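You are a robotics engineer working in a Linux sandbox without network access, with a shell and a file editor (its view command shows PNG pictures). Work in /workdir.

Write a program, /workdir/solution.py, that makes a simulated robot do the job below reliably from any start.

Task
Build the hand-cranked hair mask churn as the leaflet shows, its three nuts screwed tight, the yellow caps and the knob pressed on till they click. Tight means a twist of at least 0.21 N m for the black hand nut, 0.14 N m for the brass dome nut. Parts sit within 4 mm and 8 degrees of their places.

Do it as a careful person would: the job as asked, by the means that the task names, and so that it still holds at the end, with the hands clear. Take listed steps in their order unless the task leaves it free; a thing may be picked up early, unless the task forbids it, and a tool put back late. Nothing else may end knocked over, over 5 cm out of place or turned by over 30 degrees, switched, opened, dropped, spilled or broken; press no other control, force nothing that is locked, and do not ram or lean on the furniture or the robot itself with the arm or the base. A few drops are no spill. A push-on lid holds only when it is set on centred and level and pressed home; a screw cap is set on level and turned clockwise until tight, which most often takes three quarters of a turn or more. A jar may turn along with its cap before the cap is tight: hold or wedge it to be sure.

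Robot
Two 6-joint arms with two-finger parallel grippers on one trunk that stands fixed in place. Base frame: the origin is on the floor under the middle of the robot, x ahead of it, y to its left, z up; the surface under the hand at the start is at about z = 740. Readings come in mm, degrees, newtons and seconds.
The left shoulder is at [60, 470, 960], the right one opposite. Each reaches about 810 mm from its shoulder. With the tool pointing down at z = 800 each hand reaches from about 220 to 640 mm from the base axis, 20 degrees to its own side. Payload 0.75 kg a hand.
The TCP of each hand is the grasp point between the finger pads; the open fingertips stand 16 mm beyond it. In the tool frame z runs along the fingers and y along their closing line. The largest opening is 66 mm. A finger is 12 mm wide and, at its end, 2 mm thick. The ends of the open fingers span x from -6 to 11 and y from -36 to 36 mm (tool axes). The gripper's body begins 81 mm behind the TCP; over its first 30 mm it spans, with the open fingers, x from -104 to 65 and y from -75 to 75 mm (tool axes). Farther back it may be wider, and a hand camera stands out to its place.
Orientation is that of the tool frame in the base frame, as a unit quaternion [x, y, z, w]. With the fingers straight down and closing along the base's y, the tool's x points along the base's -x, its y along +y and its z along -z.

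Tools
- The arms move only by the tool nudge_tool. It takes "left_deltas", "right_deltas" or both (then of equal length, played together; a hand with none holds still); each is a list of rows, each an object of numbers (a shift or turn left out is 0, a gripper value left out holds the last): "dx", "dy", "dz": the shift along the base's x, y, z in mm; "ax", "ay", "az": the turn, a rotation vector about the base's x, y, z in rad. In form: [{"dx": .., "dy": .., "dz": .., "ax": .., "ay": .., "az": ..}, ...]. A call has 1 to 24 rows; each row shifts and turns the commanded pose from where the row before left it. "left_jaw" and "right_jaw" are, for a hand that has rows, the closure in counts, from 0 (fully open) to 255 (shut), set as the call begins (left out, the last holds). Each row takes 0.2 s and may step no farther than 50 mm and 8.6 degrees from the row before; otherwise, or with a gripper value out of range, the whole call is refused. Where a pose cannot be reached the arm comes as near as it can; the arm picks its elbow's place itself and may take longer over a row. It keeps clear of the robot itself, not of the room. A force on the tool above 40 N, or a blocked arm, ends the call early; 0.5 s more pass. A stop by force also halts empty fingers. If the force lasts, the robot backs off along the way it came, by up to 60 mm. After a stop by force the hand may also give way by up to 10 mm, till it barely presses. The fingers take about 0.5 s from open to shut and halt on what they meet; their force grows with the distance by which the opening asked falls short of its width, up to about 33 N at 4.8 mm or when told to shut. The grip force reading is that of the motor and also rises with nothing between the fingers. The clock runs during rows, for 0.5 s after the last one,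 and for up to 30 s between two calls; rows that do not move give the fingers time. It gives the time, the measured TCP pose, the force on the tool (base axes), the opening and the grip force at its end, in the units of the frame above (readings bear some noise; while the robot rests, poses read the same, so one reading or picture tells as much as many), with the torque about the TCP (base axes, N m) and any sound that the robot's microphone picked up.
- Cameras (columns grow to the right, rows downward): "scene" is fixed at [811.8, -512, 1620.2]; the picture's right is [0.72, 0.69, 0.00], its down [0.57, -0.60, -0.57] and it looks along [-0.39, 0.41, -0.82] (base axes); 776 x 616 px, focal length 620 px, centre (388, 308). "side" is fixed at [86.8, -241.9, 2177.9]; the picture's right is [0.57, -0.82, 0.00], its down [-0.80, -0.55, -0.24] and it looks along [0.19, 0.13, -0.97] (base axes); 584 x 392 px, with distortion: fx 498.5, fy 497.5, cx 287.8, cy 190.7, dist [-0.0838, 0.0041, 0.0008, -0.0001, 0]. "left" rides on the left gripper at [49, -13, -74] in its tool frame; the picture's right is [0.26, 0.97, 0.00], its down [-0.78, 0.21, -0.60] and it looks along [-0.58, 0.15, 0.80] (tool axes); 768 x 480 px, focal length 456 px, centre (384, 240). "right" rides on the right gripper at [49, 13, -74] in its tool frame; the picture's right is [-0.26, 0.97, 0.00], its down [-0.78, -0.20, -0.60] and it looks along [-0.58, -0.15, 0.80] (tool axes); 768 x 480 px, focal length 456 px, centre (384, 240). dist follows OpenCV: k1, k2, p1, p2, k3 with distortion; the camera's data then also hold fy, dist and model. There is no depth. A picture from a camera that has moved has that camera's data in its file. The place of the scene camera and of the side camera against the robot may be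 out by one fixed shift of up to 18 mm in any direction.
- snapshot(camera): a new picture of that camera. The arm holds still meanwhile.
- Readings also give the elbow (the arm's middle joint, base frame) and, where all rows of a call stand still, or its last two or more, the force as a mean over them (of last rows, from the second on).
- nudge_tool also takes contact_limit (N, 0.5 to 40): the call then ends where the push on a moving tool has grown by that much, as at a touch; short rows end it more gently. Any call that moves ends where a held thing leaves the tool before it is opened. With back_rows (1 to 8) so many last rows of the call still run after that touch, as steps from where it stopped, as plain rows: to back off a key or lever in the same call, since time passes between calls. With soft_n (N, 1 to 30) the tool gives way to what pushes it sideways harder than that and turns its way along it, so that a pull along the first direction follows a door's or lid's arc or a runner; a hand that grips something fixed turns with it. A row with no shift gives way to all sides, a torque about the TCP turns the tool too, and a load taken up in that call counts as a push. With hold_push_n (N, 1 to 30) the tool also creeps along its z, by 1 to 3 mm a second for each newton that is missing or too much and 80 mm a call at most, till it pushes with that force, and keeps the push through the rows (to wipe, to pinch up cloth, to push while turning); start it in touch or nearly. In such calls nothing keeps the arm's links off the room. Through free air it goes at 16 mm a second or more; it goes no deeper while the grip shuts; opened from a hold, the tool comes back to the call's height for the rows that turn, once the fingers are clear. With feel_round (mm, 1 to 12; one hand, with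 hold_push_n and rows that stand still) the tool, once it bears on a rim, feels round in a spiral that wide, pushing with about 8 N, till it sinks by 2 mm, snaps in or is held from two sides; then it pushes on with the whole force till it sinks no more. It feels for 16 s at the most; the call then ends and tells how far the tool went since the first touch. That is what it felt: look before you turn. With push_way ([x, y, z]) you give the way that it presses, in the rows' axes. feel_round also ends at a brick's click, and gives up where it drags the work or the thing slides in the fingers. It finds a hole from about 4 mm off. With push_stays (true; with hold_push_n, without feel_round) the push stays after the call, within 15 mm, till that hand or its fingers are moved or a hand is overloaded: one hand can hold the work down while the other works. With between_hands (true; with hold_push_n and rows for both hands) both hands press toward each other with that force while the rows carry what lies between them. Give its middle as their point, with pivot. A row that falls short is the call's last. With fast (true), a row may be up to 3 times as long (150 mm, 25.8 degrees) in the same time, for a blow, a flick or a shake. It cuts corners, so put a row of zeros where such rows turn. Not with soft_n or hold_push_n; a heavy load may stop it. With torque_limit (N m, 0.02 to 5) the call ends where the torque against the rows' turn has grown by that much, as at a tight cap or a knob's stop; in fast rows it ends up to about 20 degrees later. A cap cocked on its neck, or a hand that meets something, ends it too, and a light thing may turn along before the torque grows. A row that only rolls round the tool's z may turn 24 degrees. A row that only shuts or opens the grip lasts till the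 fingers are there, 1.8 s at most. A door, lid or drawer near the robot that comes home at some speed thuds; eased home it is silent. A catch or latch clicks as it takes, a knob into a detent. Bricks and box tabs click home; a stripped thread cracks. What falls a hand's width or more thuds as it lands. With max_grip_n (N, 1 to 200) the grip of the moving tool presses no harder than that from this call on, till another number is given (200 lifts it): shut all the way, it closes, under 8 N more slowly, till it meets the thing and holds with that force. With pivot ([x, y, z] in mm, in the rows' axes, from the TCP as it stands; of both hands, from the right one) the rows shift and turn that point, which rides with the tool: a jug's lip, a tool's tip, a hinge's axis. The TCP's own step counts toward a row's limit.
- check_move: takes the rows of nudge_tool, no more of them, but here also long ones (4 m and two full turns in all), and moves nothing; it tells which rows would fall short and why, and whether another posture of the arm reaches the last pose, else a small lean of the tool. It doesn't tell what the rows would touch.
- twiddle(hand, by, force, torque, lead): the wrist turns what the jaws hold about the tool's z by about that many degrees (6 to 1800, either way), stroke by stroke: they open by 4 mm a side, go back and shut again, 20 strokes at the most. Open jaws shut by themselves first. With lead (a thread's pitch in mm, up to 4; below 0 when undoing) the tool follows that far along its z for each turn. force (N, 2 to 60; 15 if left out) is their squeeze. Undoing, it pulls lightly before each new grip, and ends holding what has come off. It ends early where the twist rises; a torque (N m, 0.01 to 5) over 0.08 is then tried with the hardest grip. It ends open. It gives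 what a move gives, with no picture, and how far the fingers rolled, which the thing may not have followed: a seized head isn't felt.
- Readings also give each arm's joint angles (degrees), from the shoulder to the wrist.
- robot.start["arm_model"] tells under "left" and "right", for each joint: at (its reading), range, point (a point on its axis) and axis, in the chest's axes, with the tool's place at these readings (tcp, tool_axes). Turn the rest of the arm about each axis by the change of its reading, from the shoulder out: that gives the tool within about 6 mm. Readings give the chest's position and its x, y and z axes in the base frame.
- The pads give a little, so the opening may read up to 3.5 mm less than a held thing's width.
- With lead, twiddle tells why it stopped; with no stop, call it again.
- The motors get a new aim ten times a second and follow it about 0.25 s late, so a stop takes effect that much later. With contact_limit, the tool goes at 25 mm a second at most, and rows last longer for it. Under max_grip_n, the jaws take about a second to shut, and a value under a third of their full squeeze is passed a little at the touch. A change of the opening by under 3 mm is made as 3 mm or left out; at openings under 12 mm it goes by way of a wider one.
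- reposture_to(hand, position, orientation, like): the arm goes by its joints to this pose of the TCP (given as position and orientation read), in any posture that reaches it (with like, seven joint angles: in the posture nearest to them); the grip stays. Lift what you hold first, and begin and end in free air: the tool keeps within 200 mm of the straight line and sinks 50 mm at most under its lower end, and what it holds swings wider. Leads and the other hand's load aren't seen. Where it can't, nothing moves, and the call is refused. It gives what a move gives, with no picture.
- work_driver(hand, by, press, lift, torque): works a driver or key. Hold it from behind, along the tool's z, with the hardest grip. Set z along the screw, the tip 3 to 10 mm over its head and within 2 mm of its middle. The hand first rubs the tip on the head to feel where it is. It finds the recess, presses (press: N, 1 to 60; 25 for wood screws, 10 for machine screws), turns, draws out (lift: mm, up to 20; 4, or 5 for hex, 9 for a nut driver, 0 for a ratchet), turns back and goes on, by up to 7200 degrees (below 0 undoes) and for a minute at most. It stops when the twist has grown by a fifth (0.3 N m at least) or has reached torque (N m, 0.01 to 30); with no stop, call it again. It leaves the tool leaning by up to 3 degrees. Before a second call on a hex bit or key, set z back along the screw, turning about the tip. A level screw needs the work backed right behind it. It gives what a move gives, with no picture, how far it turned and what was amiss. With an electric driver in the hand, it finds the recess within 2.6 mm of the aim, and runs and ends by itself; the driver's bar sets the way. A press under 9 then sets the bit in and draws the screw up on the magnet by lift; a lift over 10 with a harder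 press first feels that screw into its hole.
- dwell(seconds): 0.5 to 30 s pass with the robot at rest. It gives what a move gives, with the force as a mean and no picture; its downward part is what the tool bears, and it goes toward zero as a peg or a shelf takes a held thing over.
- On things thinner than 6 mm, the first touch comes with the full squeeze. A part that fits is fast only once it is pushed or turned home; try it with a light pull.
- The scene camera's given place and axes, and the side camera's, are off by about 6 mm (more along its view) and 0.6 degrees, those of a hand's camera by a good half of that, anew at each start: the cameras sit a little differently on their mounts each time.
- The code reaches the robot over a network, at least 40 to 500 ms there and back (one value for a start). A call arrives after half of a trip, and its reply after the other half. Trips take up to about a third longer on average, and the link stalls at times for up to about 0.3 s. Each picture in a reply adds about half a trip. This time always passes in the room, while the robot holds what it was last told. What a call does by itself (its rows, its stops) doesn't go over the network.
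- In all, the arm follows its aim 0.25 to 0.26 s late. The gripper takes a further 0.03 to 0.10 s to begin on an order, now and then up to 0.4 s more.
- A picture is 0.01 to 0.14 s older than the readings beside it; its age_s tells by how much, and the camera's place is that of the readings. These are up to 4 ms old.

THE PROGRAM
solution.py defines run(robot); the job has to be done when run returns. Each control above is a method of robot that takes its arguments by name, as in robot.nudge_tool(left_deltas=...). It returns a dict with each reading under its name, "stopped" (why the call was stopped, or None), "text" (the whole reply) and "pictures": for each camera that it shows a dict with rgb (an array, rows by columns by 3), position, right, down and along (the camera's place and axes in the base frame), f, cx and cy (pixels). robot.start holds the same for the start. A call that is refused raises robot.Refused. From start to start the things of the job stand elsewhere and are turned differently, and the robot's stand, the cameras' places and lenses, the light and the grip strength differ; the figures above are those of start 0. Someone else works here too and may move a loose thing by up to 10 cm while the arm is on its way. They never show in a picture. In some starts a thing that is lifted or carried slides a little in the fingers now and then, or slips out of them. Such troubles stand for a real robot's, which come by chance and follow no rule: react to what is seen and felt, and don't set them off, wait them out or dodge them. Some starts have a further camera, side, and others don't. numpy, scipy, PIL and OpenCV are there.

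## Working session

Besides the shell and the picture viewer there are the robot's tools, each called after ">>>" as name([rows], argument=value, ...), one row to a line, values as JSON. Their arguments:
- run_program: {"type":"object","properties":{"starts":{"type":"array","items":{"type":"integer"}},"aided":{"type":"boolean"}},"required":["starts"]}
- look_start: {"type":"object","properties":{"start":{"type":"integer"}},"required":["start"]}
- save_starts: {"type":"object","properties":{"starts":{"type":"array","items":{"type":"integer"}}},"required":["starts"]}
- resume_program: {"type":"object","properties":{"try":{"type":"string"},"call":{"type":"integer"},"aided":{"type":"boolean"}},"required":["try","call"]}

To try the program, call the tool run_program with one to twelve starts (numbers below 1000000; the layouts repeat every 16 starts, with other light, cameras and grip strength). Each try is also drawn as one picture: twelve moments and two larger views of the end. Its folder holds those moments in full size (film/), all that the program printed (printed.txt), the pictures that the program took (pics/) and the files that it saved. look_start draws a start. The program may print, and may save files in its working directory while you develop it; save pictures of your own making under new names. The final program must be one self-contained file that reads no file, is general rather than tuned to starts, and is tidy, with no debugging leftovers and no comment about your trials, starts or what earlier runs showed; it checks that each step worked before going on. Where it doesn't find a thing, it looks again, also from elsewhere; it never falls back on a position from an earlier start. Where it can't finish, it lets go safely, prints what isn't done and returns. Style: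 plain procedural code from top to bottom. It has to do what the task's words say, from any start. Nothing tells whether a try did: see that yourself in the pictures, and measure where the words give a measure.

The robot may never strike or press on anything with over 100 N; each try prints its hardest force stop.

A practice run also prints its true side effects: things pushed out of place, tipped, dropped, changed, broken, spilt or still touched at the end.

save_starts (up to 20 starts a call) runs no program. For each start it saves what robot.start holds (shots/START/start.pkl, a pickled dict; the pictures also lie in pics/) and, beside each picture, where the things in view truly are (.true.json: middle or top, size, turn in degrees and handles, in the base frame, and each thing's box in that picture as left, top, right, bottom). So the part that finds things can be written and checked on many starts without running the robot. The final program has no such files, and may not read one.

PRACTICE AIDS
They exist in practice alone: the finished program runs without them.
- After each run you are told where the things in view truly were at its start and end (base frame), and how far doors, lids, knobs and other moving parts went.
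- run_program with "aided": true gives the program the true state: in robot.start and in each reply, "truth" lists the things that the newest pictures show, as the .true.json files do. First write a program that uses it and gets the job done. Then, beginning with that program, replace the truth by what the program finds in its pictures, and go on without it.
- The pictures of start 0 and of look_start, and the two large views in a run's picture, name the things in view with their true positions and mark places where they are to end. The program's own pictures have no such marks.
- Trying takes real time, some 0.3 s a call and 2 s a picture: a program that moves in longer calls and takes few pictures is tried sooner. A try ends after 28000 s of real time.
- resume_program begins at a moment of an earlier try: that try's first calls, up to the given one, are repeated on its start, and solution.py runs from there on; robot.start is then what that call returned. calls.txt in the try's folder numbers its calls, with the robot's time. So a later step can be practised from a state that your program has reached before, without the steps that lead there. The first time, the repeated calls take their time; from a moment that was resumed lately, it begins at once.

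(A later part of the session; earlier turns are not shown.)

```bash
cd /workdir; cat src/s3*.py src/s4*.py
```

```text
# ---------------------------------------------------------------- fitting shapes to pictures

def hidden(solids, P, eye):
    """Which of the points P the solids hide from the eye (all in their frame)."""
    D = eye - P
    D[np.abs(D) < 1e-9] = 1e-9
    out = np.zeros(len(P), bool)
    for s in solids:
        if 'rod' in s:
            continue
        ta = (s['z0'] + .15 + .7 * (s['foot'] or 0) - P[:, 2]) / D[:, 2]
        tb = (s['z1'] - .15 - .7 * (s['top'] or 0) - P[:, 2]) / D[:, 2]
        ta, tb = np.maximum(np.minimum(ta, tb), 0), np.minimum(np.maximum(ta, tb), 1)
        i = np.flatnonzero((tb > ta) & ~out)
        if not len(i):
            continue
        A, B = P[i, :2] + ta[i, None] * D[i, :2], P[i, :2] + tb[i, None] * D[i, :2]
        if 'mask' in s:
            Q = A[:, None] + np.linspace(0, 1, 11)[:, None] * (B - A)[:, None]
            Q = np.clip((Q - s['low']) * s['scale'] + .5, 0, np.array(s['mask'].shape[::-1]) - 1).astype(int)
            out[i] = s['mask'][Q[..., 1], Q[..., 0]].any(1)
        else:
            A, B = A - s['outline']['centre'], B - s['outline']['centre']
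            E = B - A
            t = np.clip(-(A * E).sum(1) / ((E * E).sum(1) + 1e-9), 0, 1)
            hit = norm(A + t[:, None] * E) < s['outline']['r'] - .15 - .3 * (s['top'] or 0)
            for hole in s['holes']:
                hit &= np.maximum(norm(A), norm(B)) > hole['r'] + .15
            out[i] = hit
    return out


def line_edge(a, b, outward):
    k = int(np.clip(norm(b - a) / 1.2, 1, 36))
    return np.c_[a + (np.arange(k)[:, None] + .5) / k * (b - a), np.tile(np.r_[unit(b - a), outward, 1], (k, 1))]


def rim_edge(outline, z, up, rounding, eye, side=1):
    """Edge points round the top (up = 1) or the underside (up = -1) of an outline, or of a hole (side = -1)."""
    p, n = outline['p'], outline['n'] * side
    rise = (eye[2] - z) * up
    a = np.arctan2(((p - eye[:2]) * n).sum(1) * np.sign(rise), abs(rise))
    zero = np.zeros(len(p))
    rows = np.c_[p - n * rounding * (1 - np.cos(a))[:, None], z - up * rounding * (1 - np.sin(a)),
                 -n[:, 1], n[:, 0], zero, n * np.cos(a)[:, None], up * np.sin(a), a > 0]
    return rows[a > 0] if rounding else rows


def edges(solids, eye):
    """The edges seen from the eye, in rows: point, tangent, direction out of the material, is it a contour, solid's number."""
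    found = []
    for number, s in enumerate(solids):
        rows = []
        if 'rod' in s:
            a, b = s['rod']
            side = unit(np.cross(b - a, eye - a)) * s['r']
            rows = [line_edge(a + d, b + d, d) for d in (side, -side)]
        else:
            o = s['outline']
            for z, up, rounding in ((s['z1'], 1, s['top']), (s['z0'], -1, s['foot'])):
                if rounding is not None:
                    rows.append(rim_edge(o, z, up, rounding, eye))
                    rows += [rim_edge(hole, z, up, 0, eye, -1) for hole in s['holes']]
            low, high = s['z0'] + (s['foot'] or 0), s['z1'] - (s['top'] or 0)
            if high - low > 2.5 and 'r' in o and norm(eye[:2] - o['centre']) > o['r']:
                d = eye[:2] - o['centre']
                for a in np.arctan2(d[1], d[0]) + np.array([-1, 1]) * np.arccos(o['r'] / norm(d)):
                    n = np.array([np.cos(a), np.sin(a), 0])
                    p = np.r_[o['centre'], 0] + o['r'] * n
                    rows.append(line_edge(p + low * UP, p + high * UP, n))
            elif high - low > 2.5 and len(o.get('corners', ())) == 4 and not s['top']:
                rows += [line_edge(np.r_[c, low], np.r_[c, high], np.r_[c, 0]) for c in o['corners']]
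        rows = np.vstack(rows or [np.zeros((0, 10))])
        found.append(np.c_[rows, np.full(len(rows), number)])
    found = np.vstack(found)
    return found[~hidden(solids, found[:, :3], eye)]


def project(view, points):
    Y = (points - view['T'][:3, 3]) @ view['T'][:3, :3]
    return Y[..., :2] / np.maximum(Y[..., 2:], 1) * view['f'] + view['centre']


def ray(view, pixel):
    d = (np.asarray(pixel) - view['centre']) / view['f']
    return np.concatenate([d, np.ones_like(d[..., :1])], -1) @ view['T'][:3, :3].T


def on_level(view, pixel, z):
    d, eye = ray(view, pixel), view['T'][:3, 3]
    return eye + d * (z - eye[2]) / np.minimum(d[..., 2:], -1e-3)


def in_picture(view, uv):
    height, width = view['free'].shape
    ok = (uv[:, 0] > 4) & (uv[:, 0] < width - 5) & (uv[:, 1] > 4) & (uv[:, 1] < height - 5)
    ok[ok] = view['free'][uv[ok, 1].astype(int), uv[ok, 0].astype(int)]
    return ok


def outline(view, part, others=()):
    """The edge points of a part that show in a view, with their pixels and outward normals in the picture."""
    eye, T = view['T'][:3, 3], part['T']
    E = edges(part['solids'], apply(inverse(T), eye))
    W = apply(T, E[:, :3])
    uv = project(view, W)
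    ok = in_picture(view, uv) & ((W - eye) @ view['T'][:3, 2] > 20)
    sight = unit(W - eye)
    for other in others:
        near = ok & (norm(np.cross(sight, middle(other) - eye)) < other['size'])
        if near.any() and other['T'] is not T:
            back = inverse(other['T'])
            ok[near] = ~hidden(other['solids'], apply(back, W[near]), apply(back, eye))
    E, W, uv = E[ok], W[ok], uv[ok]
    n = unit(project(view, W + .1 * E[:, 3:6] @ T[:3, :3].T) - uv)[:, ::-1] * [1, -1]
    n[((project(view, W + .1 * E[:, 6:9] @ T[:3, :3].T) - uv) * n).sum(1) < 0] *= -1
    return dict(points=W, uv=uv, n=n, contour=E[:, 9] > 0, solid=E[:, 10].astype(int))


def profiles(image, uv, n, span):
    """The colours along each normal, from -span to span pixels."""
    Q = uv[:, None] + np.arange(-span, span + 1.)[:, None] * n[:, None]
    total = 0
    for side in (-1.5, 0, 1.5):
        R = (Q + side * (n[:, ::-1] * [1, -1])[:, None]).astype(np.float32)
        total = total + cv2.remap(image, R[..., 0], R[..., 1], cv2.INTER_LINEAR, borderMode=cv2.BORDER_REPLICATE)
    return total / 3


def seek(view, line, reach):
    """For each edge point, the offset along its normal to the likeliest edge in the picture, and that edge's strength."""
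    span = int(2 * reach) + 3
    colours = profiles(view['image'], line['uv'], line['n'], span)
    step = (colours[:, 2:] - colours[:, :-2]) / (2 * colours.mean(1, keepdims=True) + 16)
    grey = step.mean(2, keepdims=True)
    g = np.sqrt(grey[..., 0] ** 2 + 5 * ((step - grey) ** 2).sum(2))
    offsets = np.arange(2 - span, span - 1)
    middle = g[:, 1:-1]
    peak = (middle >= g[:, 2:]) & (middle > g[:, :-2])
    k = np.argmax(peak * middle ** 2 / (middle ** 2 + .06 ** 2) * np.exp(-.5 * (offsets / reach) ** 2), 1)
    i = np.arange(len(k))
    a, b, c = g[i, k], g[i, k + 1], g[i, k + 2]
    return offsets[k] + np.clip((a - c) / np.minimum(2 * (a - 2 * b + c), -1e-6), -.5, .5), peak[i, k] * b * b / (b * b + .03 ** 2)


def edge_maps(view):
    """How clearly the picture has an edge at each pixel, for eight directions of its normal."""
    if 'maps' not in view:
        mix = np.float32([[1 / 3, 1 / 3, 1 / 3], [1.6, -1.6, 0], [.9, .9, -1.8]])
        image = cv2.transform(np.log(view['image'] + 8), mix)
        gx, gy = (cv2.Sobel(image, cv2.CV_32F, dx, 1 - dx, scale=1 / 8) for dx in (1, 0))
        xx, xy, yy = (gx * gx).sum(2), (gx * gy).sum(2), (gy * gy).sum(2)
        maps = [np.maximum(np.cos(a) * (xx - yy) + 2 * np.sin(a) * xy, 0) / (xx + yy + .03 ** 2) for a in np.arange(8) * np.pi / 4]
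        view['maps'] = np.float16([cv2.GaussianBlur(np.float32(m), (0, 0), 1.2) * view['free'] for m in maps])
    return view['maps']


def slide(view, line, reach):
    """The shift in the picture, up to reach pixels, that best lays an outline on edges, and how well it does."""
    maps = edge_maps(view)
    pick = slice(None, None, len(line['uv']) // 250 + 1)
    uv, n = np.round(line['uv'][pick]).astype(int), line['n'][pick]
    k = np.round(np.arctan2(n[:, 1], n[:, 0]) * 8 / np.pi).astype(int) % 8
    shifts = 2 * np.arange(-(int(reach) // 2), int(reach) // 2 + 1)
    u = np.clip(uv[:, :1] + shifts, 0, maps.shape[2] - 1)
    v = np.clip(uv[:, 1:] + shifts, 0, maps.shape[1] - 1)
    score = maps[k[:, None, None], v[:, :, None], u[:, None, :]].mean(0)
    j, i = np.unravel_index(score.argmax(), score.shape)
    return np.array([shifts[i], shifts[j]], float), score[j, i]


def sensitivity(view, line, about):
    """How far each edge point moves along its normal for a twist about a point."""
    R, n = view['T'][:3, :3], line['n']
    Y = (line['points'] - view['T'][:3, 3]) @ R
    pull = (np.c_[n, -(n * Y[:, :2]).sum(1) / Y[:, 2]] * view['f'] / Y[:, 2:]) @ R.T
    return np.c_[pull, np.cross(line['points'] - about, pull)]


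def fit(views, parts, about, spread, others=(), start=np.eye(4), reaches=(4, 3, 2, 1.5, 1.2)):
    """Moves a rigid group of parts onto the edges in the views.

    spread holds the uncertainty of the parts' poses as a twist about a point. Gives the motion, the share of the edge points
    that lie on an edge, their number, and the information on the twist.
    """
    prior = np.diag(np.asarray(spread, float) ** -2) if np.ndim(spread) == 1 else spread
    motion, share, count, information = start, 0., 0, np.zeros((6, 6))
    for reach in reaches:
        group = [moved(part, motion) for part in parts]
        centre = apply(motion, about)
        rows = []
        for view in views:
            for part in group:
                line = outline(view, part, [*group, *others])
                if len(line['uv']):
                    rows.append(np.c_[sensitivity(view, line, centre), np.transpose(seek(view, line, reach)), line['contour']])
        if not rows:
            return motion, 0., 0, information
        rows = np.vstack(rows)
        A, offset, strength, contour = rows[:, :6], rows[:, 6], rows[:, 7], rows[:, 8]
        so_far, x = untwist(motion, about), np.zeros(6)
        for _ in range(5):
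            weight = strength * (1 + contour) / (1 + ((offset - A @ x) / (.5 * reach)) ** 2) ** 2 / (2 * reach ** 2)
            information = A.T @ (A * weight[:, None])
            x = np.linalg.solve(information + prior, A.T @ (weight * offset) - prior @ so_far)
        motion = twist(x, centre) @ motion
        share = np.average(strength * np.exp(-.5 * (offset - A @ x) ** 2), weights=1 + contour)
        count = len(rows)
    return motion, share, count, information
# ---------------------------------------------------------------- arms

SIDE = {'left': 1, 'right': -1}
SHOULDER = {hand: np.array([60, 470. * side, 960]) for hand, side in SIDE.items()}
UPPER_ARM, FOREARM, HAND = np.array([59.55, 0, 300]), 300., 199.8
DOWN = np.diag([-1., 1, -1])
STICK = np.array([.15, .6, .25, .15, .15, .15]) * DEG
MOUNT = {hand: pose(rot_z(165.1 * DEG * side) @ rot_y(36.6 * DEG) @ rot_z(-90 * DEG), [48.7, -12.8 * side, -74.4])
         for hand, side in SIDE.items()}
FINGER = np.array([[8.42, 0, 15.37], [8.32, 1.5, 15.77], [-1.33, -.15, 15], [-.79, 1.5, 14],
                   [18.12, 6.5, -38.07], [19.32, 25.3, -38.77], [-19.67, 4.9, -35.83], [-13.19, 19, -40.95]])
KNUCKLE = np.array([[x, y, z] for x, z in ((19, -38), (28.5, -49), (31.5, -60), (-24, -45), (-24, -75), (20, -72)) for y in (5, 34)])
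arms = {}


def chain(hand, q):
    """The tool's pose as the robot reckons it from joint angles q, with a point on each joint's axis and the axes."""
    waist = rot_z(q[0])
    upper = waist @ rot_y(q[1])
    fore = upper @ rot_y(q[2])
    rolled = fore @ rot_z(q[3])
    tool = rolled @ rot_y(q[4]) @ rot_z(q[5])
    elbow = SHOULDER[hand] + upper @ UPPER_ARM
    wrist = elbow + fore[:, 2] * FOREARM
    return (pose(tool, wrist + tool[:, 2] * HAND), np.array([SHOULDER[hand], SHOULDER[hand], elbow, wrist, wrist, wrist]),
            np.array([UP, waist[:, 1], waist[:, 1], fore[:, 2], rolled[:, 1], tool[:, 2]]))


def solve_chain(hand, T):
    """The joint angles for one pose or many, with the arm stretched out towards those that lie too far."""
    w = T[..., :3, 3] - T[..., :3, 2] * HAND - SHOULDER[hand]
    upper, crook = norm(UPPER_ARM), np.arctan2(UPPER_ARM[0], UPPER_ARM[2])
    bend = np.arccos(np.clip((norm(w) ** 2 - upper ** 2 - FOREARM ** 2) / (2 * upper * FOREARM), -1, 1))
    waist = np.arctan2(w[..., 1], w[..., 0])
    lift = np.arctan2(norm(w[..., :2]), w[..., 2]) - np.arctan2(FOREARM * np.sin(bend), upper + FOREARM * np.cos(bend)) - crook
    M = rot_y(-lift - bend - crook) @ rot_z(-waist) @ T[..., :3, :3]
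    return np.stack([waist, lift, bend + crook, np.arctan2(M[..., 1, 2], M[..., 0, 2]), lean(M),
                     np.arctan2(M[..., 2, 1], -M[..., 2, 0])], -1)


def set_errors(hand, errors):
    """An arm's error figures are six offsets of its joints' readings and a twist of its shoulder."""
    arms[hand].update(errors=errors, offsets=errors[:6], stand=twist(errors[6:], SHOULDER[hand]))


def tool_at(hand, q):
    """The tool's true pose at joint readings q."""
    return arms[hand]['stand'] @ chain(hand, q + arms[hand]['offsets'])[0]


def joints_for(hand, T):
    """The joint readings at which the tool truly is at T."""
    return solve_chain(hand, inverse(arms[hand]['stand']) @ T) - arms[hand]['offsets']


def note_reading(hand, T):
    arms[hand]['q'] = solve_chain(hand, T)
    arms[hand]['T'] = tool_at(hand, arms[hand]['q'])


def note(reply):
    """Takes the readings of a reply in."""
    for hand, arm in arms.items():
        note_reading(hand, pose(Rotation.from_quat(reply[hand + '_orientation']).as_matrix(), reply[hand + '_position']))
        arm['width'] = reply[hand + '_width']
        arm['force'] = np.array(reply[hand + '_contact_force'])
    return reply


def row(step):
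    return dict(zip(('dx', 'dy', 'dz', 'ax', 'ay', 'az'), map(float, step)))


def send(rows, jaw=None, **options):
    """Plays the rows of one hand or both, up to a stop."""
    if jaw is not None:
        options.update({hand + '_jaw': int(np.clip(round(255 * (1 - jaw / 66)), 0, 255)) for hand in rows})
    for first in range(0, max(map(len, rows.values())), 24):
        reply = note(robot.nudge_tool(**{hand + '_deltas': rows[hand][first:first + 24] for hand in rows}, **options))
        if reply['stopped']:
            for hand in rows:
                arms[hand]['slack'] = np.zeros(6)
            break
    return reply


def set_jaw(hand, width, **options):
    return send({hand: [row([0])]}, jaw=width, **options)


def rows_along(hand, path, pace):
    """The rows that lead an arm through a list of joint readings, each joint's aim ahead by what its friction takes."""
    q, lead = arms[hand]['q'], np.zeros(6)
    aim, rows = chain(hand, q + arms[hand]['slack'])[0], []
    for goal in path:
        travel = norm(tool_at(hand, goal)[:3, 3] - tool_at(hand, q)[:3, 3])
        count = int(max(travel / pace, np.abs((goal - q) * [1, 1, 1, 1, 1, .7]).sum() / (7.5 * DEG))) + 1
        step = (goal - q) / count
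        for _ in range(count):
            q, lead = q + step, np.clip(lead + step / (.1 * DEG), -1, 1)
            T = chain(hand, q + STICK * lead)[0]
            move = np.r_[T[:3, 3] - aim[:3, 3], turn_vector(T[:3, :3] @ aim[:3, :3].T)]
            pieces = int(max(norm(move[:3]) / 48, norm(move[3:]) / (8.4 * DEG))) + 1
            rows += [row(move / pieces)] * pieces
            aim = T
    return rows, STICK * lead


def follow(paths, pace=30., rest=0, touching=False, **options):
    """Leads one arm or both along paths of joint readings, and keeps track of how far their aims lie from where they are."""
    before = {hand: arms[hand]['q'] for hand in paths}
    plans = {hand: rows_along(hand, path, pace) for hand, path in paths.items()}
    length = max(len(rows) for rows, _ in plans.values()) + rest
    reply = send({hand: rows + [row([0])] * (length - len(rows)) for hand, (rows, _) in plans.items()}, **options)
    for hand, (_, lead) in plans.items():
        arm, behind = arms[hand], paths[hand][-1] - arms[hand]['q']
        if touching and not reply['stopped']:
            arm['slack'] = lead + behind
        elif not reply['stopped']:
            arm['slack'] = np.clip(lead + behind * (np.abs(arm['q'] - before[hand]) < 1.5 * DEG), -1.3 * STICK, 1.3 * STICK)
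    return reply


def straight(hand, start, end, step=25.):
    """Joint angles along the straight way between two poses."""
    move = untwist(end @ inverse(start), start[:3, 3])
    count = int(max(norm(move[:3]) / step, norm(move[3:]) / (7 * DEG))) + 1
    return [joints_for(hand, twist(move * k / count, start[:3, 3]) @ start) for k in range(1, count + 1)]


def go(hand, T, **options):
    return follow({hand: straight(hand, arms[hand]['T'], T)}, **options)


def finger_corners(corners, width):
    return [(corners + [0, width / 2, 0]) * [1, side, 1] for side in (-1, 1)]


def look(hand):
    """A picture from a hand's camera, with the camera's pose."""
    picture = robot.snapshot(camera=hand)['pictures'][hand]
    u, _, vt = np.linalg.svd(np.transpose([picture['right'], picture['down'], picture['along']]))
    note_reading(hand, pose(u @ vt, picture['position']) @ inverse(MOUNT[hand]))
    return make_view(hand, picture)


def make_view(hand, picture):
    arm = arms[hand]
    view = dict(image=cv2.GaussianBlur(np.float32(picture['rgb']), (0, 0), .8), f=picture['f'], hand=hand, q=arm['q'],
                centre=np.array([picture['cx'] - .5, picture['cy'] - .5]), tool=arm['T'], T=arm['T'] @ arm['mount'])
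    mask_fingers(view, arm['width'])
    return view


def mask_fingers(view, width):
    """Marks the pixels of a view that the fingers leave free."""
    covered = np.zeros(view['image'].shape[:2], np.uint8)
    for corners in finger_corners(FINGER, width) + finger_corners(KNUCKLE, width):
        cv2.fillConvexPoly(covered, cv2.convexHull(np.int32(project(view, apply(view['tool'], corners)))), 1)
    view['free'] = cv2.dilate(covered, np.ones((9, 9))) == 0


def measure_mount(hand, views):
    """Finds where the camera sits on the hand from the outlines of the open fingers."""
    image = np.max([view['image'] for view in views], 0)
    view = dict(image=image, f=views[0]['f'], centre=views[0]['centre'], T=MOUNT[hand], free=np.ones(image.shape[:2], bool))
    spread, t = np.array([2.5, 2.5, 2.5, .005, .005, .005]), np.linspace(.03, .97, 24)[:, None]
    for reach in (14, 10, 7, 5, 3, 2, 1.5, 1.5):
        parts = []
        for corners in finger_corners(FINGER, 66):
            uv = project(view, corners)
            hull = cv2.convexHull(np.float32(uv), returnPoints=False)[:, 0]
            for a, b in zip(hull, np.roll(hull, -1)):
                if min(a, b) < 4:
                    points = (corners[a] + t * (corners[b] - corners[a]))[::1 if norm(uv[b] - uv[a]) > 20 else 8]
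                    parts.append(np.c_[points, np.tile(unit(uv[b] - uv[a])[::-1] * [1, -1], (len(points), 1))])
        parts = np.vstack(parts)
        parts = parts[in_picture(view, project(view, parts[:, :3])) & (parts[:, 2] > -22)]
        line = dict(points=parts[:, :3], uv=project(view, parts[:, :3]), n=parts[:, 3:])
        span = int(2 * reach) + 2
        grey = profiles(image, line['uv'], line['n'], span).mean(2)
        rise = np.maximum(grey[:, 2:] - grey[:, :-2], 0) ** 3 / (grey[:, :-2] + 8) + 1e-9
        offset = rise @ np.arange(1 - span, span) / rise.sum(1)
        eye = view['T'][:3, 3]
        A, so_far, x = -sensitivity(view, line, eye), untwist(view['T'] @ inverse(MOUNT[hand]), MOUNT[hand][:3, 3]), np.zeros(6)
        for _ in range(5):
            weight = 1 / (1 + ((offset - A @ x) / (.5 * reach)) ** 2)
            x = np.linalg.solve(A.T @ (A * weight[:, None]) + np.diag(spread ** -2), A.T @ (weight * offset) - so_far / spread ** 2)
        view['T'] = twist(x, eye) @ view['T']
    arms[hand]['mount'] = view['T']
    return np.median(np.abs(offset - A @ x))


def start_arms():
    for hand in SIDE:
        arms[hand] = dict(mount=MOUNT[hand], slack=np.zeros(6), cast=np.zeros(2), held=None)
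        set_errors(hand, np.zeros(12))
    note(robot.start)
```

```bash
cd /workdir; cat src/s5*.py src/s6*.py
```

```text
# ---------------------------------------------------------------- calibrating the arms

TABLE, MAT = 740., 748.
FLAT = np.array([30, 30, .05, .0005, .0005, .1])
ERROR_SPREAD = np.r_[np.array([.7, .5, .5, 2.2, 1.5, 2.5]) * DEG, 4, 2.5, 1.7, .005, .006, .003]
VIEW_SPREAD = np.array([.4, .4, .4, .001, .001, .001])


def aim_view(view, residue=np.zeros(6)):
    """Sets a view's pose from its joint readings and the arm's present error figures."""
    view['tool'] = tool_at(view['hand'], view['q'])
    T = view['tool'] @ arms[view['hand']]['mount']
    view['T'] = twist(residue, T[:3, 3]) @ T


def calibrate(views, parts, reaches):
    """Adjusts the arms' error figures and the places of flat-standing parts till the outlines lie on the edges in all views."""
    first_view = 24 + 6 * len(parts)
    spread = np.concatenate([ERROR_SPREAD] * 2 + [FLAT] * len(parts) + [VIEW_SPREAD] * len(views))
    x = np.r_[arms['left']['errors'], arms['right']['errors'], np.zeros(len(spread) - 24)]
    for reach in reaches:
        H, g = np.diag(spread ** -2), -x / spread ** 2
        for j, view in enumerate(views):
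            hand, eye = view['hand'], view['T'][:3, 3]
            _, points, axes = chain(hand, view['q'] + arms[hand]['offsets'])
            points, axes = np.vstack([points, [SHOULDER[hand]] * 3]), np.vstack([axes, np.eye(3)])
            carry = np.insert(np.c_[np.cross(axes, eye - points), axes], [6] * 3, np.eye(3, 6), 0).T
            for i, part in enumerate(parts):
                line = outline(view, part, parts)
                if len(line['uv']) > 10:
                    offset, strength = seek(view, line, reach)
                    by_camera = -sensitivity(view, line, eye)
                    A = np.c_[by_camera @ carry, sensitivity(view, line, part['T'][:3, 3]), by_camera]
                    weight = strength * (1 + line['contour']) / (1 + (offset / reach) ** 2) ** 2 / (2 * reach ** 2)
                    k = np.r_[np.arange(12) + 12 * (hand == 'right'), np.arange(6) + 24 + 6 * i, np.arange(6) + first_view + 6 * j]
                    H[np.ix_(k, k)] += A.T @ (A * weight[:, None])
                    g[k] += A.T @ (weight * offset)
        step = np.linalg.solve(H, g)
        x += step
        set_errors('left', x[:12].copy())
        set_errors('right', x[12:24].copy())
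        for part, change in zip(parts, step[24:].reshape(-1, 6)):
            part['T'] = twist(change, part['T'][:3, 3]) @ part['T']
        for view, residue in zip(views, x[first_view:].reshape(-1, 6)):
            aim_view(view, residue)
            view['residue'] = residue
# ---------------------------------------------------------------- finding the parts

# A colour is log(red / green), log(green / blue) and log(brightness / the picture's median), each with its spread.
COLOURS = dict(mat=((0, .23, 0), (.06, .07, .6)), green=((-.29, .33, -.3), (.1, .09, .6)), blue=((-.3, -.27, -.3), (.16, .17, .7)),
               red=((1.15, .26, -.7), (.35, .2, .8)), yellow=((.31, 1.4, -.2), (.1, .3, .6)), brass=((.35, 1.2, -.5), (.12, .35, .7)),
               brown=((.55, .6, -.6), (.13, .17, .6)), black=((.05, .15, -1.1), (.09, .15, .35)),
               white=((.09, .17, .4), (.04, .05, .3)), cream=((.11, .23, 0), (.04, .08, .6)), steel=((.07, .22, 0), (.1, .12, .8)))
CELL = 4.
GRID = np.stack(np.meshgrid(np.arange(200, 760, CELL), np.arange(-700, 640, CELL), indexing='ij'), -1)
things = {}


def coloured(view, colour):
    """How well each pixel has a colour; steel has to show edges that cross as well."""
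    if colour not in view:
        logs = np.log(view['image'] + 6)
        grey = logs.mean(2)
        tint = np.dstack([logs[..., :2] - logs[..., 1:] - arms[view['hand']]['cast'], grey - np.median(grey[view['free']])])
        mean, spread = np.float32(COLOURS[colour])
        likeness = np.exp(-.5 * (((tint - mean) / spread) ** 2).sum(2))
        if colour == 'steel':
            corners = cv2.cornerMinEigenVal(cv2.GaussianBlur(grey, (0, 0), 1), 13)
            likeness = np.minimum(2.5 * cv2.GaussianBlur(likeness, (0, 0), 3), 1) * corners / (corners + 6e-4)
        view[colour] = np.float16(likeness)
    return np.float32(view[colour])


def measure_cast(hand, views):
    """Finds a camera's colour cast from the mat."""
    logs = np.log(np.vstack([view['image'][view['free']][::50] for view in views]) + 6)
    tints, cast = logs[:, :2] - logs[:, 1:] - COLOURS['mat'][0][:2], np.zeros(2)
    for width in (.1, .07, .05, .04):
        cast = np.median(tints[norm(tints - cast) < width], 0)
    arms[hand]['cast'] = np.float32(cast)


def floor(points):
    """The height of the mat or the table under some points."""
    if 'mat' not in things:
        return np.full(np.shape(points)[:-1], MAT)
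    mat = things['mat']
    inside = np.abs((points[..., :2] - mat['T'][:2, 3]) @ mat['T'][:2, :2]) < mat['skin'][:, :2].max(0) - .7
    return np.where(inside.all(-1), MAT, TABLE)


def on_table(points):
    """Which points lie on the part of the table that is round the mat and in front of the leaflet."""
    x, y = np.moveaxis(points[..., :2] - things['mat']['T'][:2, 3], -1, 0)
    return (x > -210) & (x < np.where(np.abs(y) < 290, 180, 230)) & (y > -600) & (y < 520)


def settled(part, R, xy):
    """A part with its middle over xy, turned by R and lowered onto what lies beneath."""
    T = pose(R, np.r_[xy[:2], 0] - R @ part['middle'])
    skin = apply(T, part['skin'])
    lift = (floor(skin) - skin[:, 2]).max() + {'bridge': 8, 'mat': -8}.get(part['name'], 0)
    return dict(part, T=shifted(T, UP * lift))


def attitudes(part):
    """The ways in which a part can rest on level ground."""
    found = []
    for tilt in part['rests']:
        period = 360 / part['teeth'] if 'teeth' in part else part['period'] if tilt in (0, 180) else 360
        count = int(period * DEG * min(part['size'], 150) / 5) + 1
        found += [rot_z(k * period * DEG / count) @ rot_y(tilt * DEG) @ rot_z(45 * DEG * (tilt == 90)) for k in range(count)]
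    return found


def slopes(part, xy):
    """The tilts that the mat's edge may give a part near xy."""
    found = [np.eye(3)]
    if 'mat' in things and part['size'] < 60:
        mat = things['mat']
        local = (xy - mat['T'][:2, 3]) @ mat['T'][:2, :2]
        beyond = np.abs(local) - mat['skin'][:, :2].max(0)
        axis = np.argmax(beyond)
        if abs(beyond[axis]) < part['size']:
            along = np.cross(UP, mat['T'][:3, axis] * np.sign(local[axis]))
            found += [turn(along * share * min(8 / part['size'], .6)) for share in (.6, 1.1)]
    return found


def uncovered(view, parts):
    """The pixels of a view that neither the fingers nor some parts cover."""
    free = np.uint8(view['free'])
    for part in parts:
        for s in part['solids']:
            if 'outline' in s and part['name'] != 'mat':
                rim = s['outline'].get('corners', s['outline']['p'][::3])
                points = apply(part['T'], np.vstack([np.c_[rim, np.full(len(rim), z)] for z in (s['z0'], s['z1'])]))
                if ((points - view['T'][:3, 3]) @ view['T'][:3, 2]).min() > 10:
                    hull = cv2.convexHull(np.int32(project(view, points)))
                    cv2.polylines(cv2.fillConvexPoly(free, hull, 0), [hull], True, 0, 11)
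    return free


def top_view(views, colour, height, others):
    """How well the views agree on a colour at each cell of the grid, at a height above the floor."""
    points = np.dstack([GRID, floor(GRID) + height])
    total, weights = 0, .05
    for view in views:
        uv = np.float32(project(view, points))
        weight = (300 / norm(points - view['T'][:3, 3])) ** 4 * cv2.remap(uncovered(view, others), uv, None, cv2.INTER_NEAREST)
        total = total + weight * cv2.remap(cv2.blur(coloured(view, colour), (5, 5)), uv, None, cv2.INTER_LINEAR)
        weights = weights + weight
    return np.float32(total / weights)


def stencil(part, R):
    """A filter that answers where a part's footprint stands out from its surroundings."""
    corners = (part['skin'] - part['middle']) @ R.T
    half = int(norm(corners[:, :2]).max() / CELL) + 4
    inside = np.zeros((2 * half + 1,) * 2, np.float32)
    cv2.fillConvexPoly(inside, cv2.convexHull(np.int32(np.round(corners[:, 1::-1] / CELL + half))), 1)
    around = cv2.dilate(inside, np.ones((7, 7))) - inside
    return inside / inside.sum() - .7 * around / around.sum()


def candidates(views, part, others, count, allowed):
    """The likeliest places of a kind of part, each with the attitudes that suit it."""
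    height = {'mat': 0, 'base': 16, 'bridge': 16, 'big gear': 12, 'bar': 11, 'paddle': 20, 'crank': 8, 'pot': 10}.get(part['name'], part['height'] * .6)
    evidence = top_view(views, part['colour'], height, others)
    ways = attitudes(part)
    scores = np.array([cv2.filter2D(evidence, -1, stencil(part, R), borderType=cv2.BORDER_CONSTANT) for R in ways])
    best = scores.max(0) * allowed
    found = []
    while len(found) < count and best.max() > max(.02, .2 * scores.max()):
        i, j = np.unravel_index(best.argmax(), best.shape)
        near = scores[:, max(i - 2, 0):i + 3, max(j - 2, 0):j + 3].max((1, 2))
        margin = .97 if part['size'] > 100 else .6
        found.append((GRID[i, j], [R for R, score in zip(ways, near) if score >= margin * best[i, j]]))
        best[norm(GRID - GRID[i, j]) < max(20, .7 * part['size'])] = 0
    return found


def glide(views, part, others, reach):
    """Shifts a part over the table, by up to reach, to where its outline lies best on edges; gives it with that score."""
    steps = np.arange(-reach, reach + .1, 1.5)
    shifts = np.stack(np.meshgrid(steps, steps, [0.]), -1).reshape(-1, 3)
    total, count = 0, 20
    for view in views:
        line = outline(view, part, others)
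        pick = slice(None, None, len(line['uv']) // 120 + 1)
        k = np.round(np.arctan2(line['n'][pick, 1], line['n'][pick, 0]) * 8 / np.pi).astype(int) % 8
        uv = line['uv'][pick, None] + project(view, middle(part) + shifts) - project(view, middle(part))
        uv = np.clip(uv + .5, 0, np.array(view['free'].shape[::-1]) - 1).astype(int)
        total, count = total + edge_maps(view)[k[:, None], uv[..., 1], uv[..., 0]].sum(0, float), count + len(k)
    return total.max() / count, dict(part, T=shifted(part['T'], shifts[total.argmax()]))


def best_views(views, point, count):
    def rank(view):
        return norm(point - view['T'][:3, 3]) / (.01 + in_picture(view, project(view, point + 15 * np.r_[np.eye(3), -np.eye(3)])).mean() ** 3)
    return [view for view in sorted(views, key=rank)[:count] if in_picture(view, project(view, point[None]))[0]]


def colour_share(views, part, others):
    """How much of a part's outline has the part's colour on its inside."""
    values = [0.]
    for view in views:
        line = outline(view, part, others)
        pick = line['contour'] & ~np.array([s['steel'] for s in part['solids']])[line['solid']]
        uv = (line['uv'] - 2.5 * line['n'] + .5)[pick].astype(int)
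        values += list(coloured(view, part['colour'])[uv[:, 1], uv[:, 0]])
    return np.mean(values)


def refined(views, part, others, spread, reaches=(4, 3, 2, 1.5, 1.2)):
    motion, share, _, _ = fit(views, [part], middle(part), spread, others, reaches=reaches)
    return dict(moved(part, motion), share=share)


def identify(views, part, xy, ways, others):
    """The pose near xy in which a kind of part fits the views best."""
    large = part['size'] > 100
    views = best_views(views, np.r_[xy, MAT + 10], 6 if large else 4)
    if not views:
        return dict(part, score=0)
    tilts = slopes(part, xy)
    guesses = sorted((glide(views[:3], settled(part, tilt @ R, xy), others, {'pot': 36, 'base': 15, 'bridge': 15, 'paddle': 15}.get(part['name'], 9)) for R in ways for tilt in tilts),
                     key=lambda guess: -guess[0])
    give = .12 if len(tilts) > 1 else .01
    spread = [4, 4, .3 + 10 * give, give, give, .1]
    fits = [refined(views, settled(guess, guess['T'][:3, :3], middle(guess)), others, spread) for _, guess in guesses[:4]]
    best = max(fits, key=lambda guess: guess['share'])
    if 'teeth' in part:
        turns = np.arange(0, part['period'], 360 / part['teeth']) * DEG
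        fits = [refined(views, dict(best, T=best['T'] @ at(0, 0, 0, a)), others, spread, (1.2,)) for a in turns]
        best = max(fits, key=lambda guess: guess['share'])
    return dict(best, score=best['share'] * min(1, colour_share(views, best, others) / .3), cs=colour_share(views, best, others))


def find(views, part, others, count=1, within=True):
    """Up to count parts of a kind that the views show apart from the others, the best first."""
    allowed = within & on_table(GRID)
    for other in others:
        if other['name'] != 'mat':
            corners = cv2.convexHull(np.int32((apply(other['T'], other['skin'])[:, 1::-1] - GRID[0, 0, ::-1]) / CELL + .5))
            allowed = allowed & (cv2.fillConvexPoly(np.zeros(allowed.shape, np.uint8), corners, 1) == 0)
    tries = count + (4 if part['colour'] == 'steel' else 2 if part['size'] < 100 else 1)
    fits = [identify(views, part, xy, ways, others) for xy, ways in candidates(views, part, others, tries, allowed)]
    found = []
    for guess in sorted(fits, key=lambda guess: -guess['score']):
        if guess['score'] > .1 and all(norm(middle(guess) - middle(other)) > 18 for other in found):
            found.append(guess)
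    return found


def find_mat(views):
    """Finds the mat, and with it a first calibration of both arms."""
    xy, ways = candidates(views, KINDS['mat'], [], 1, True)[0]
    mat = settled(KINDS['mat'], ways[len(ways) // 2], xy)
    masks = [cv2.morphologyEx(cv2.blur(coloured(view, 'mat'), (3, 3)), cv2.MORPH_CLOSE, np.ones((41, 41))) for view in views]
    calibrate([dict(view, image=cv2.merge([100 + 100 * mask] * 3)) for view, mask in zip(views, masks)], [mat],
              (50, 40, 30, 25, 20, 16, 12, 9, 7, 5))
    for view in views:
        aim_view(view)
    calibrate(views, [mat], (5, 4, 3))
    return mat


def find_all(views, names):
    """Enters the parts of some kinds in things, the clearest first."""
    for least in (.55, .4):
        wanted = [KINDS[name] for name in names if len(of_kind(name)) < KINDS[name]['count']]
        fits = [guess for part in wanted for guess in find(views, part, list(things.values()), part['count'] - len(of_kind(part['name'])))]
        for guess in sorted(fits, key=lambda guess: -guess['score']):
            count = len(of_kind(guess['name']))
            if guess['score'] > least and count < guess['count'] and all(norm(middle(guess) - middle(p)) > 18 or p['size'] > 100 for p in things.values()):
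                things[guess['name'] + ' 2' * count] = guess


def of_kind(name):
    return [part for part in things.values() if part['name'] == name]
```

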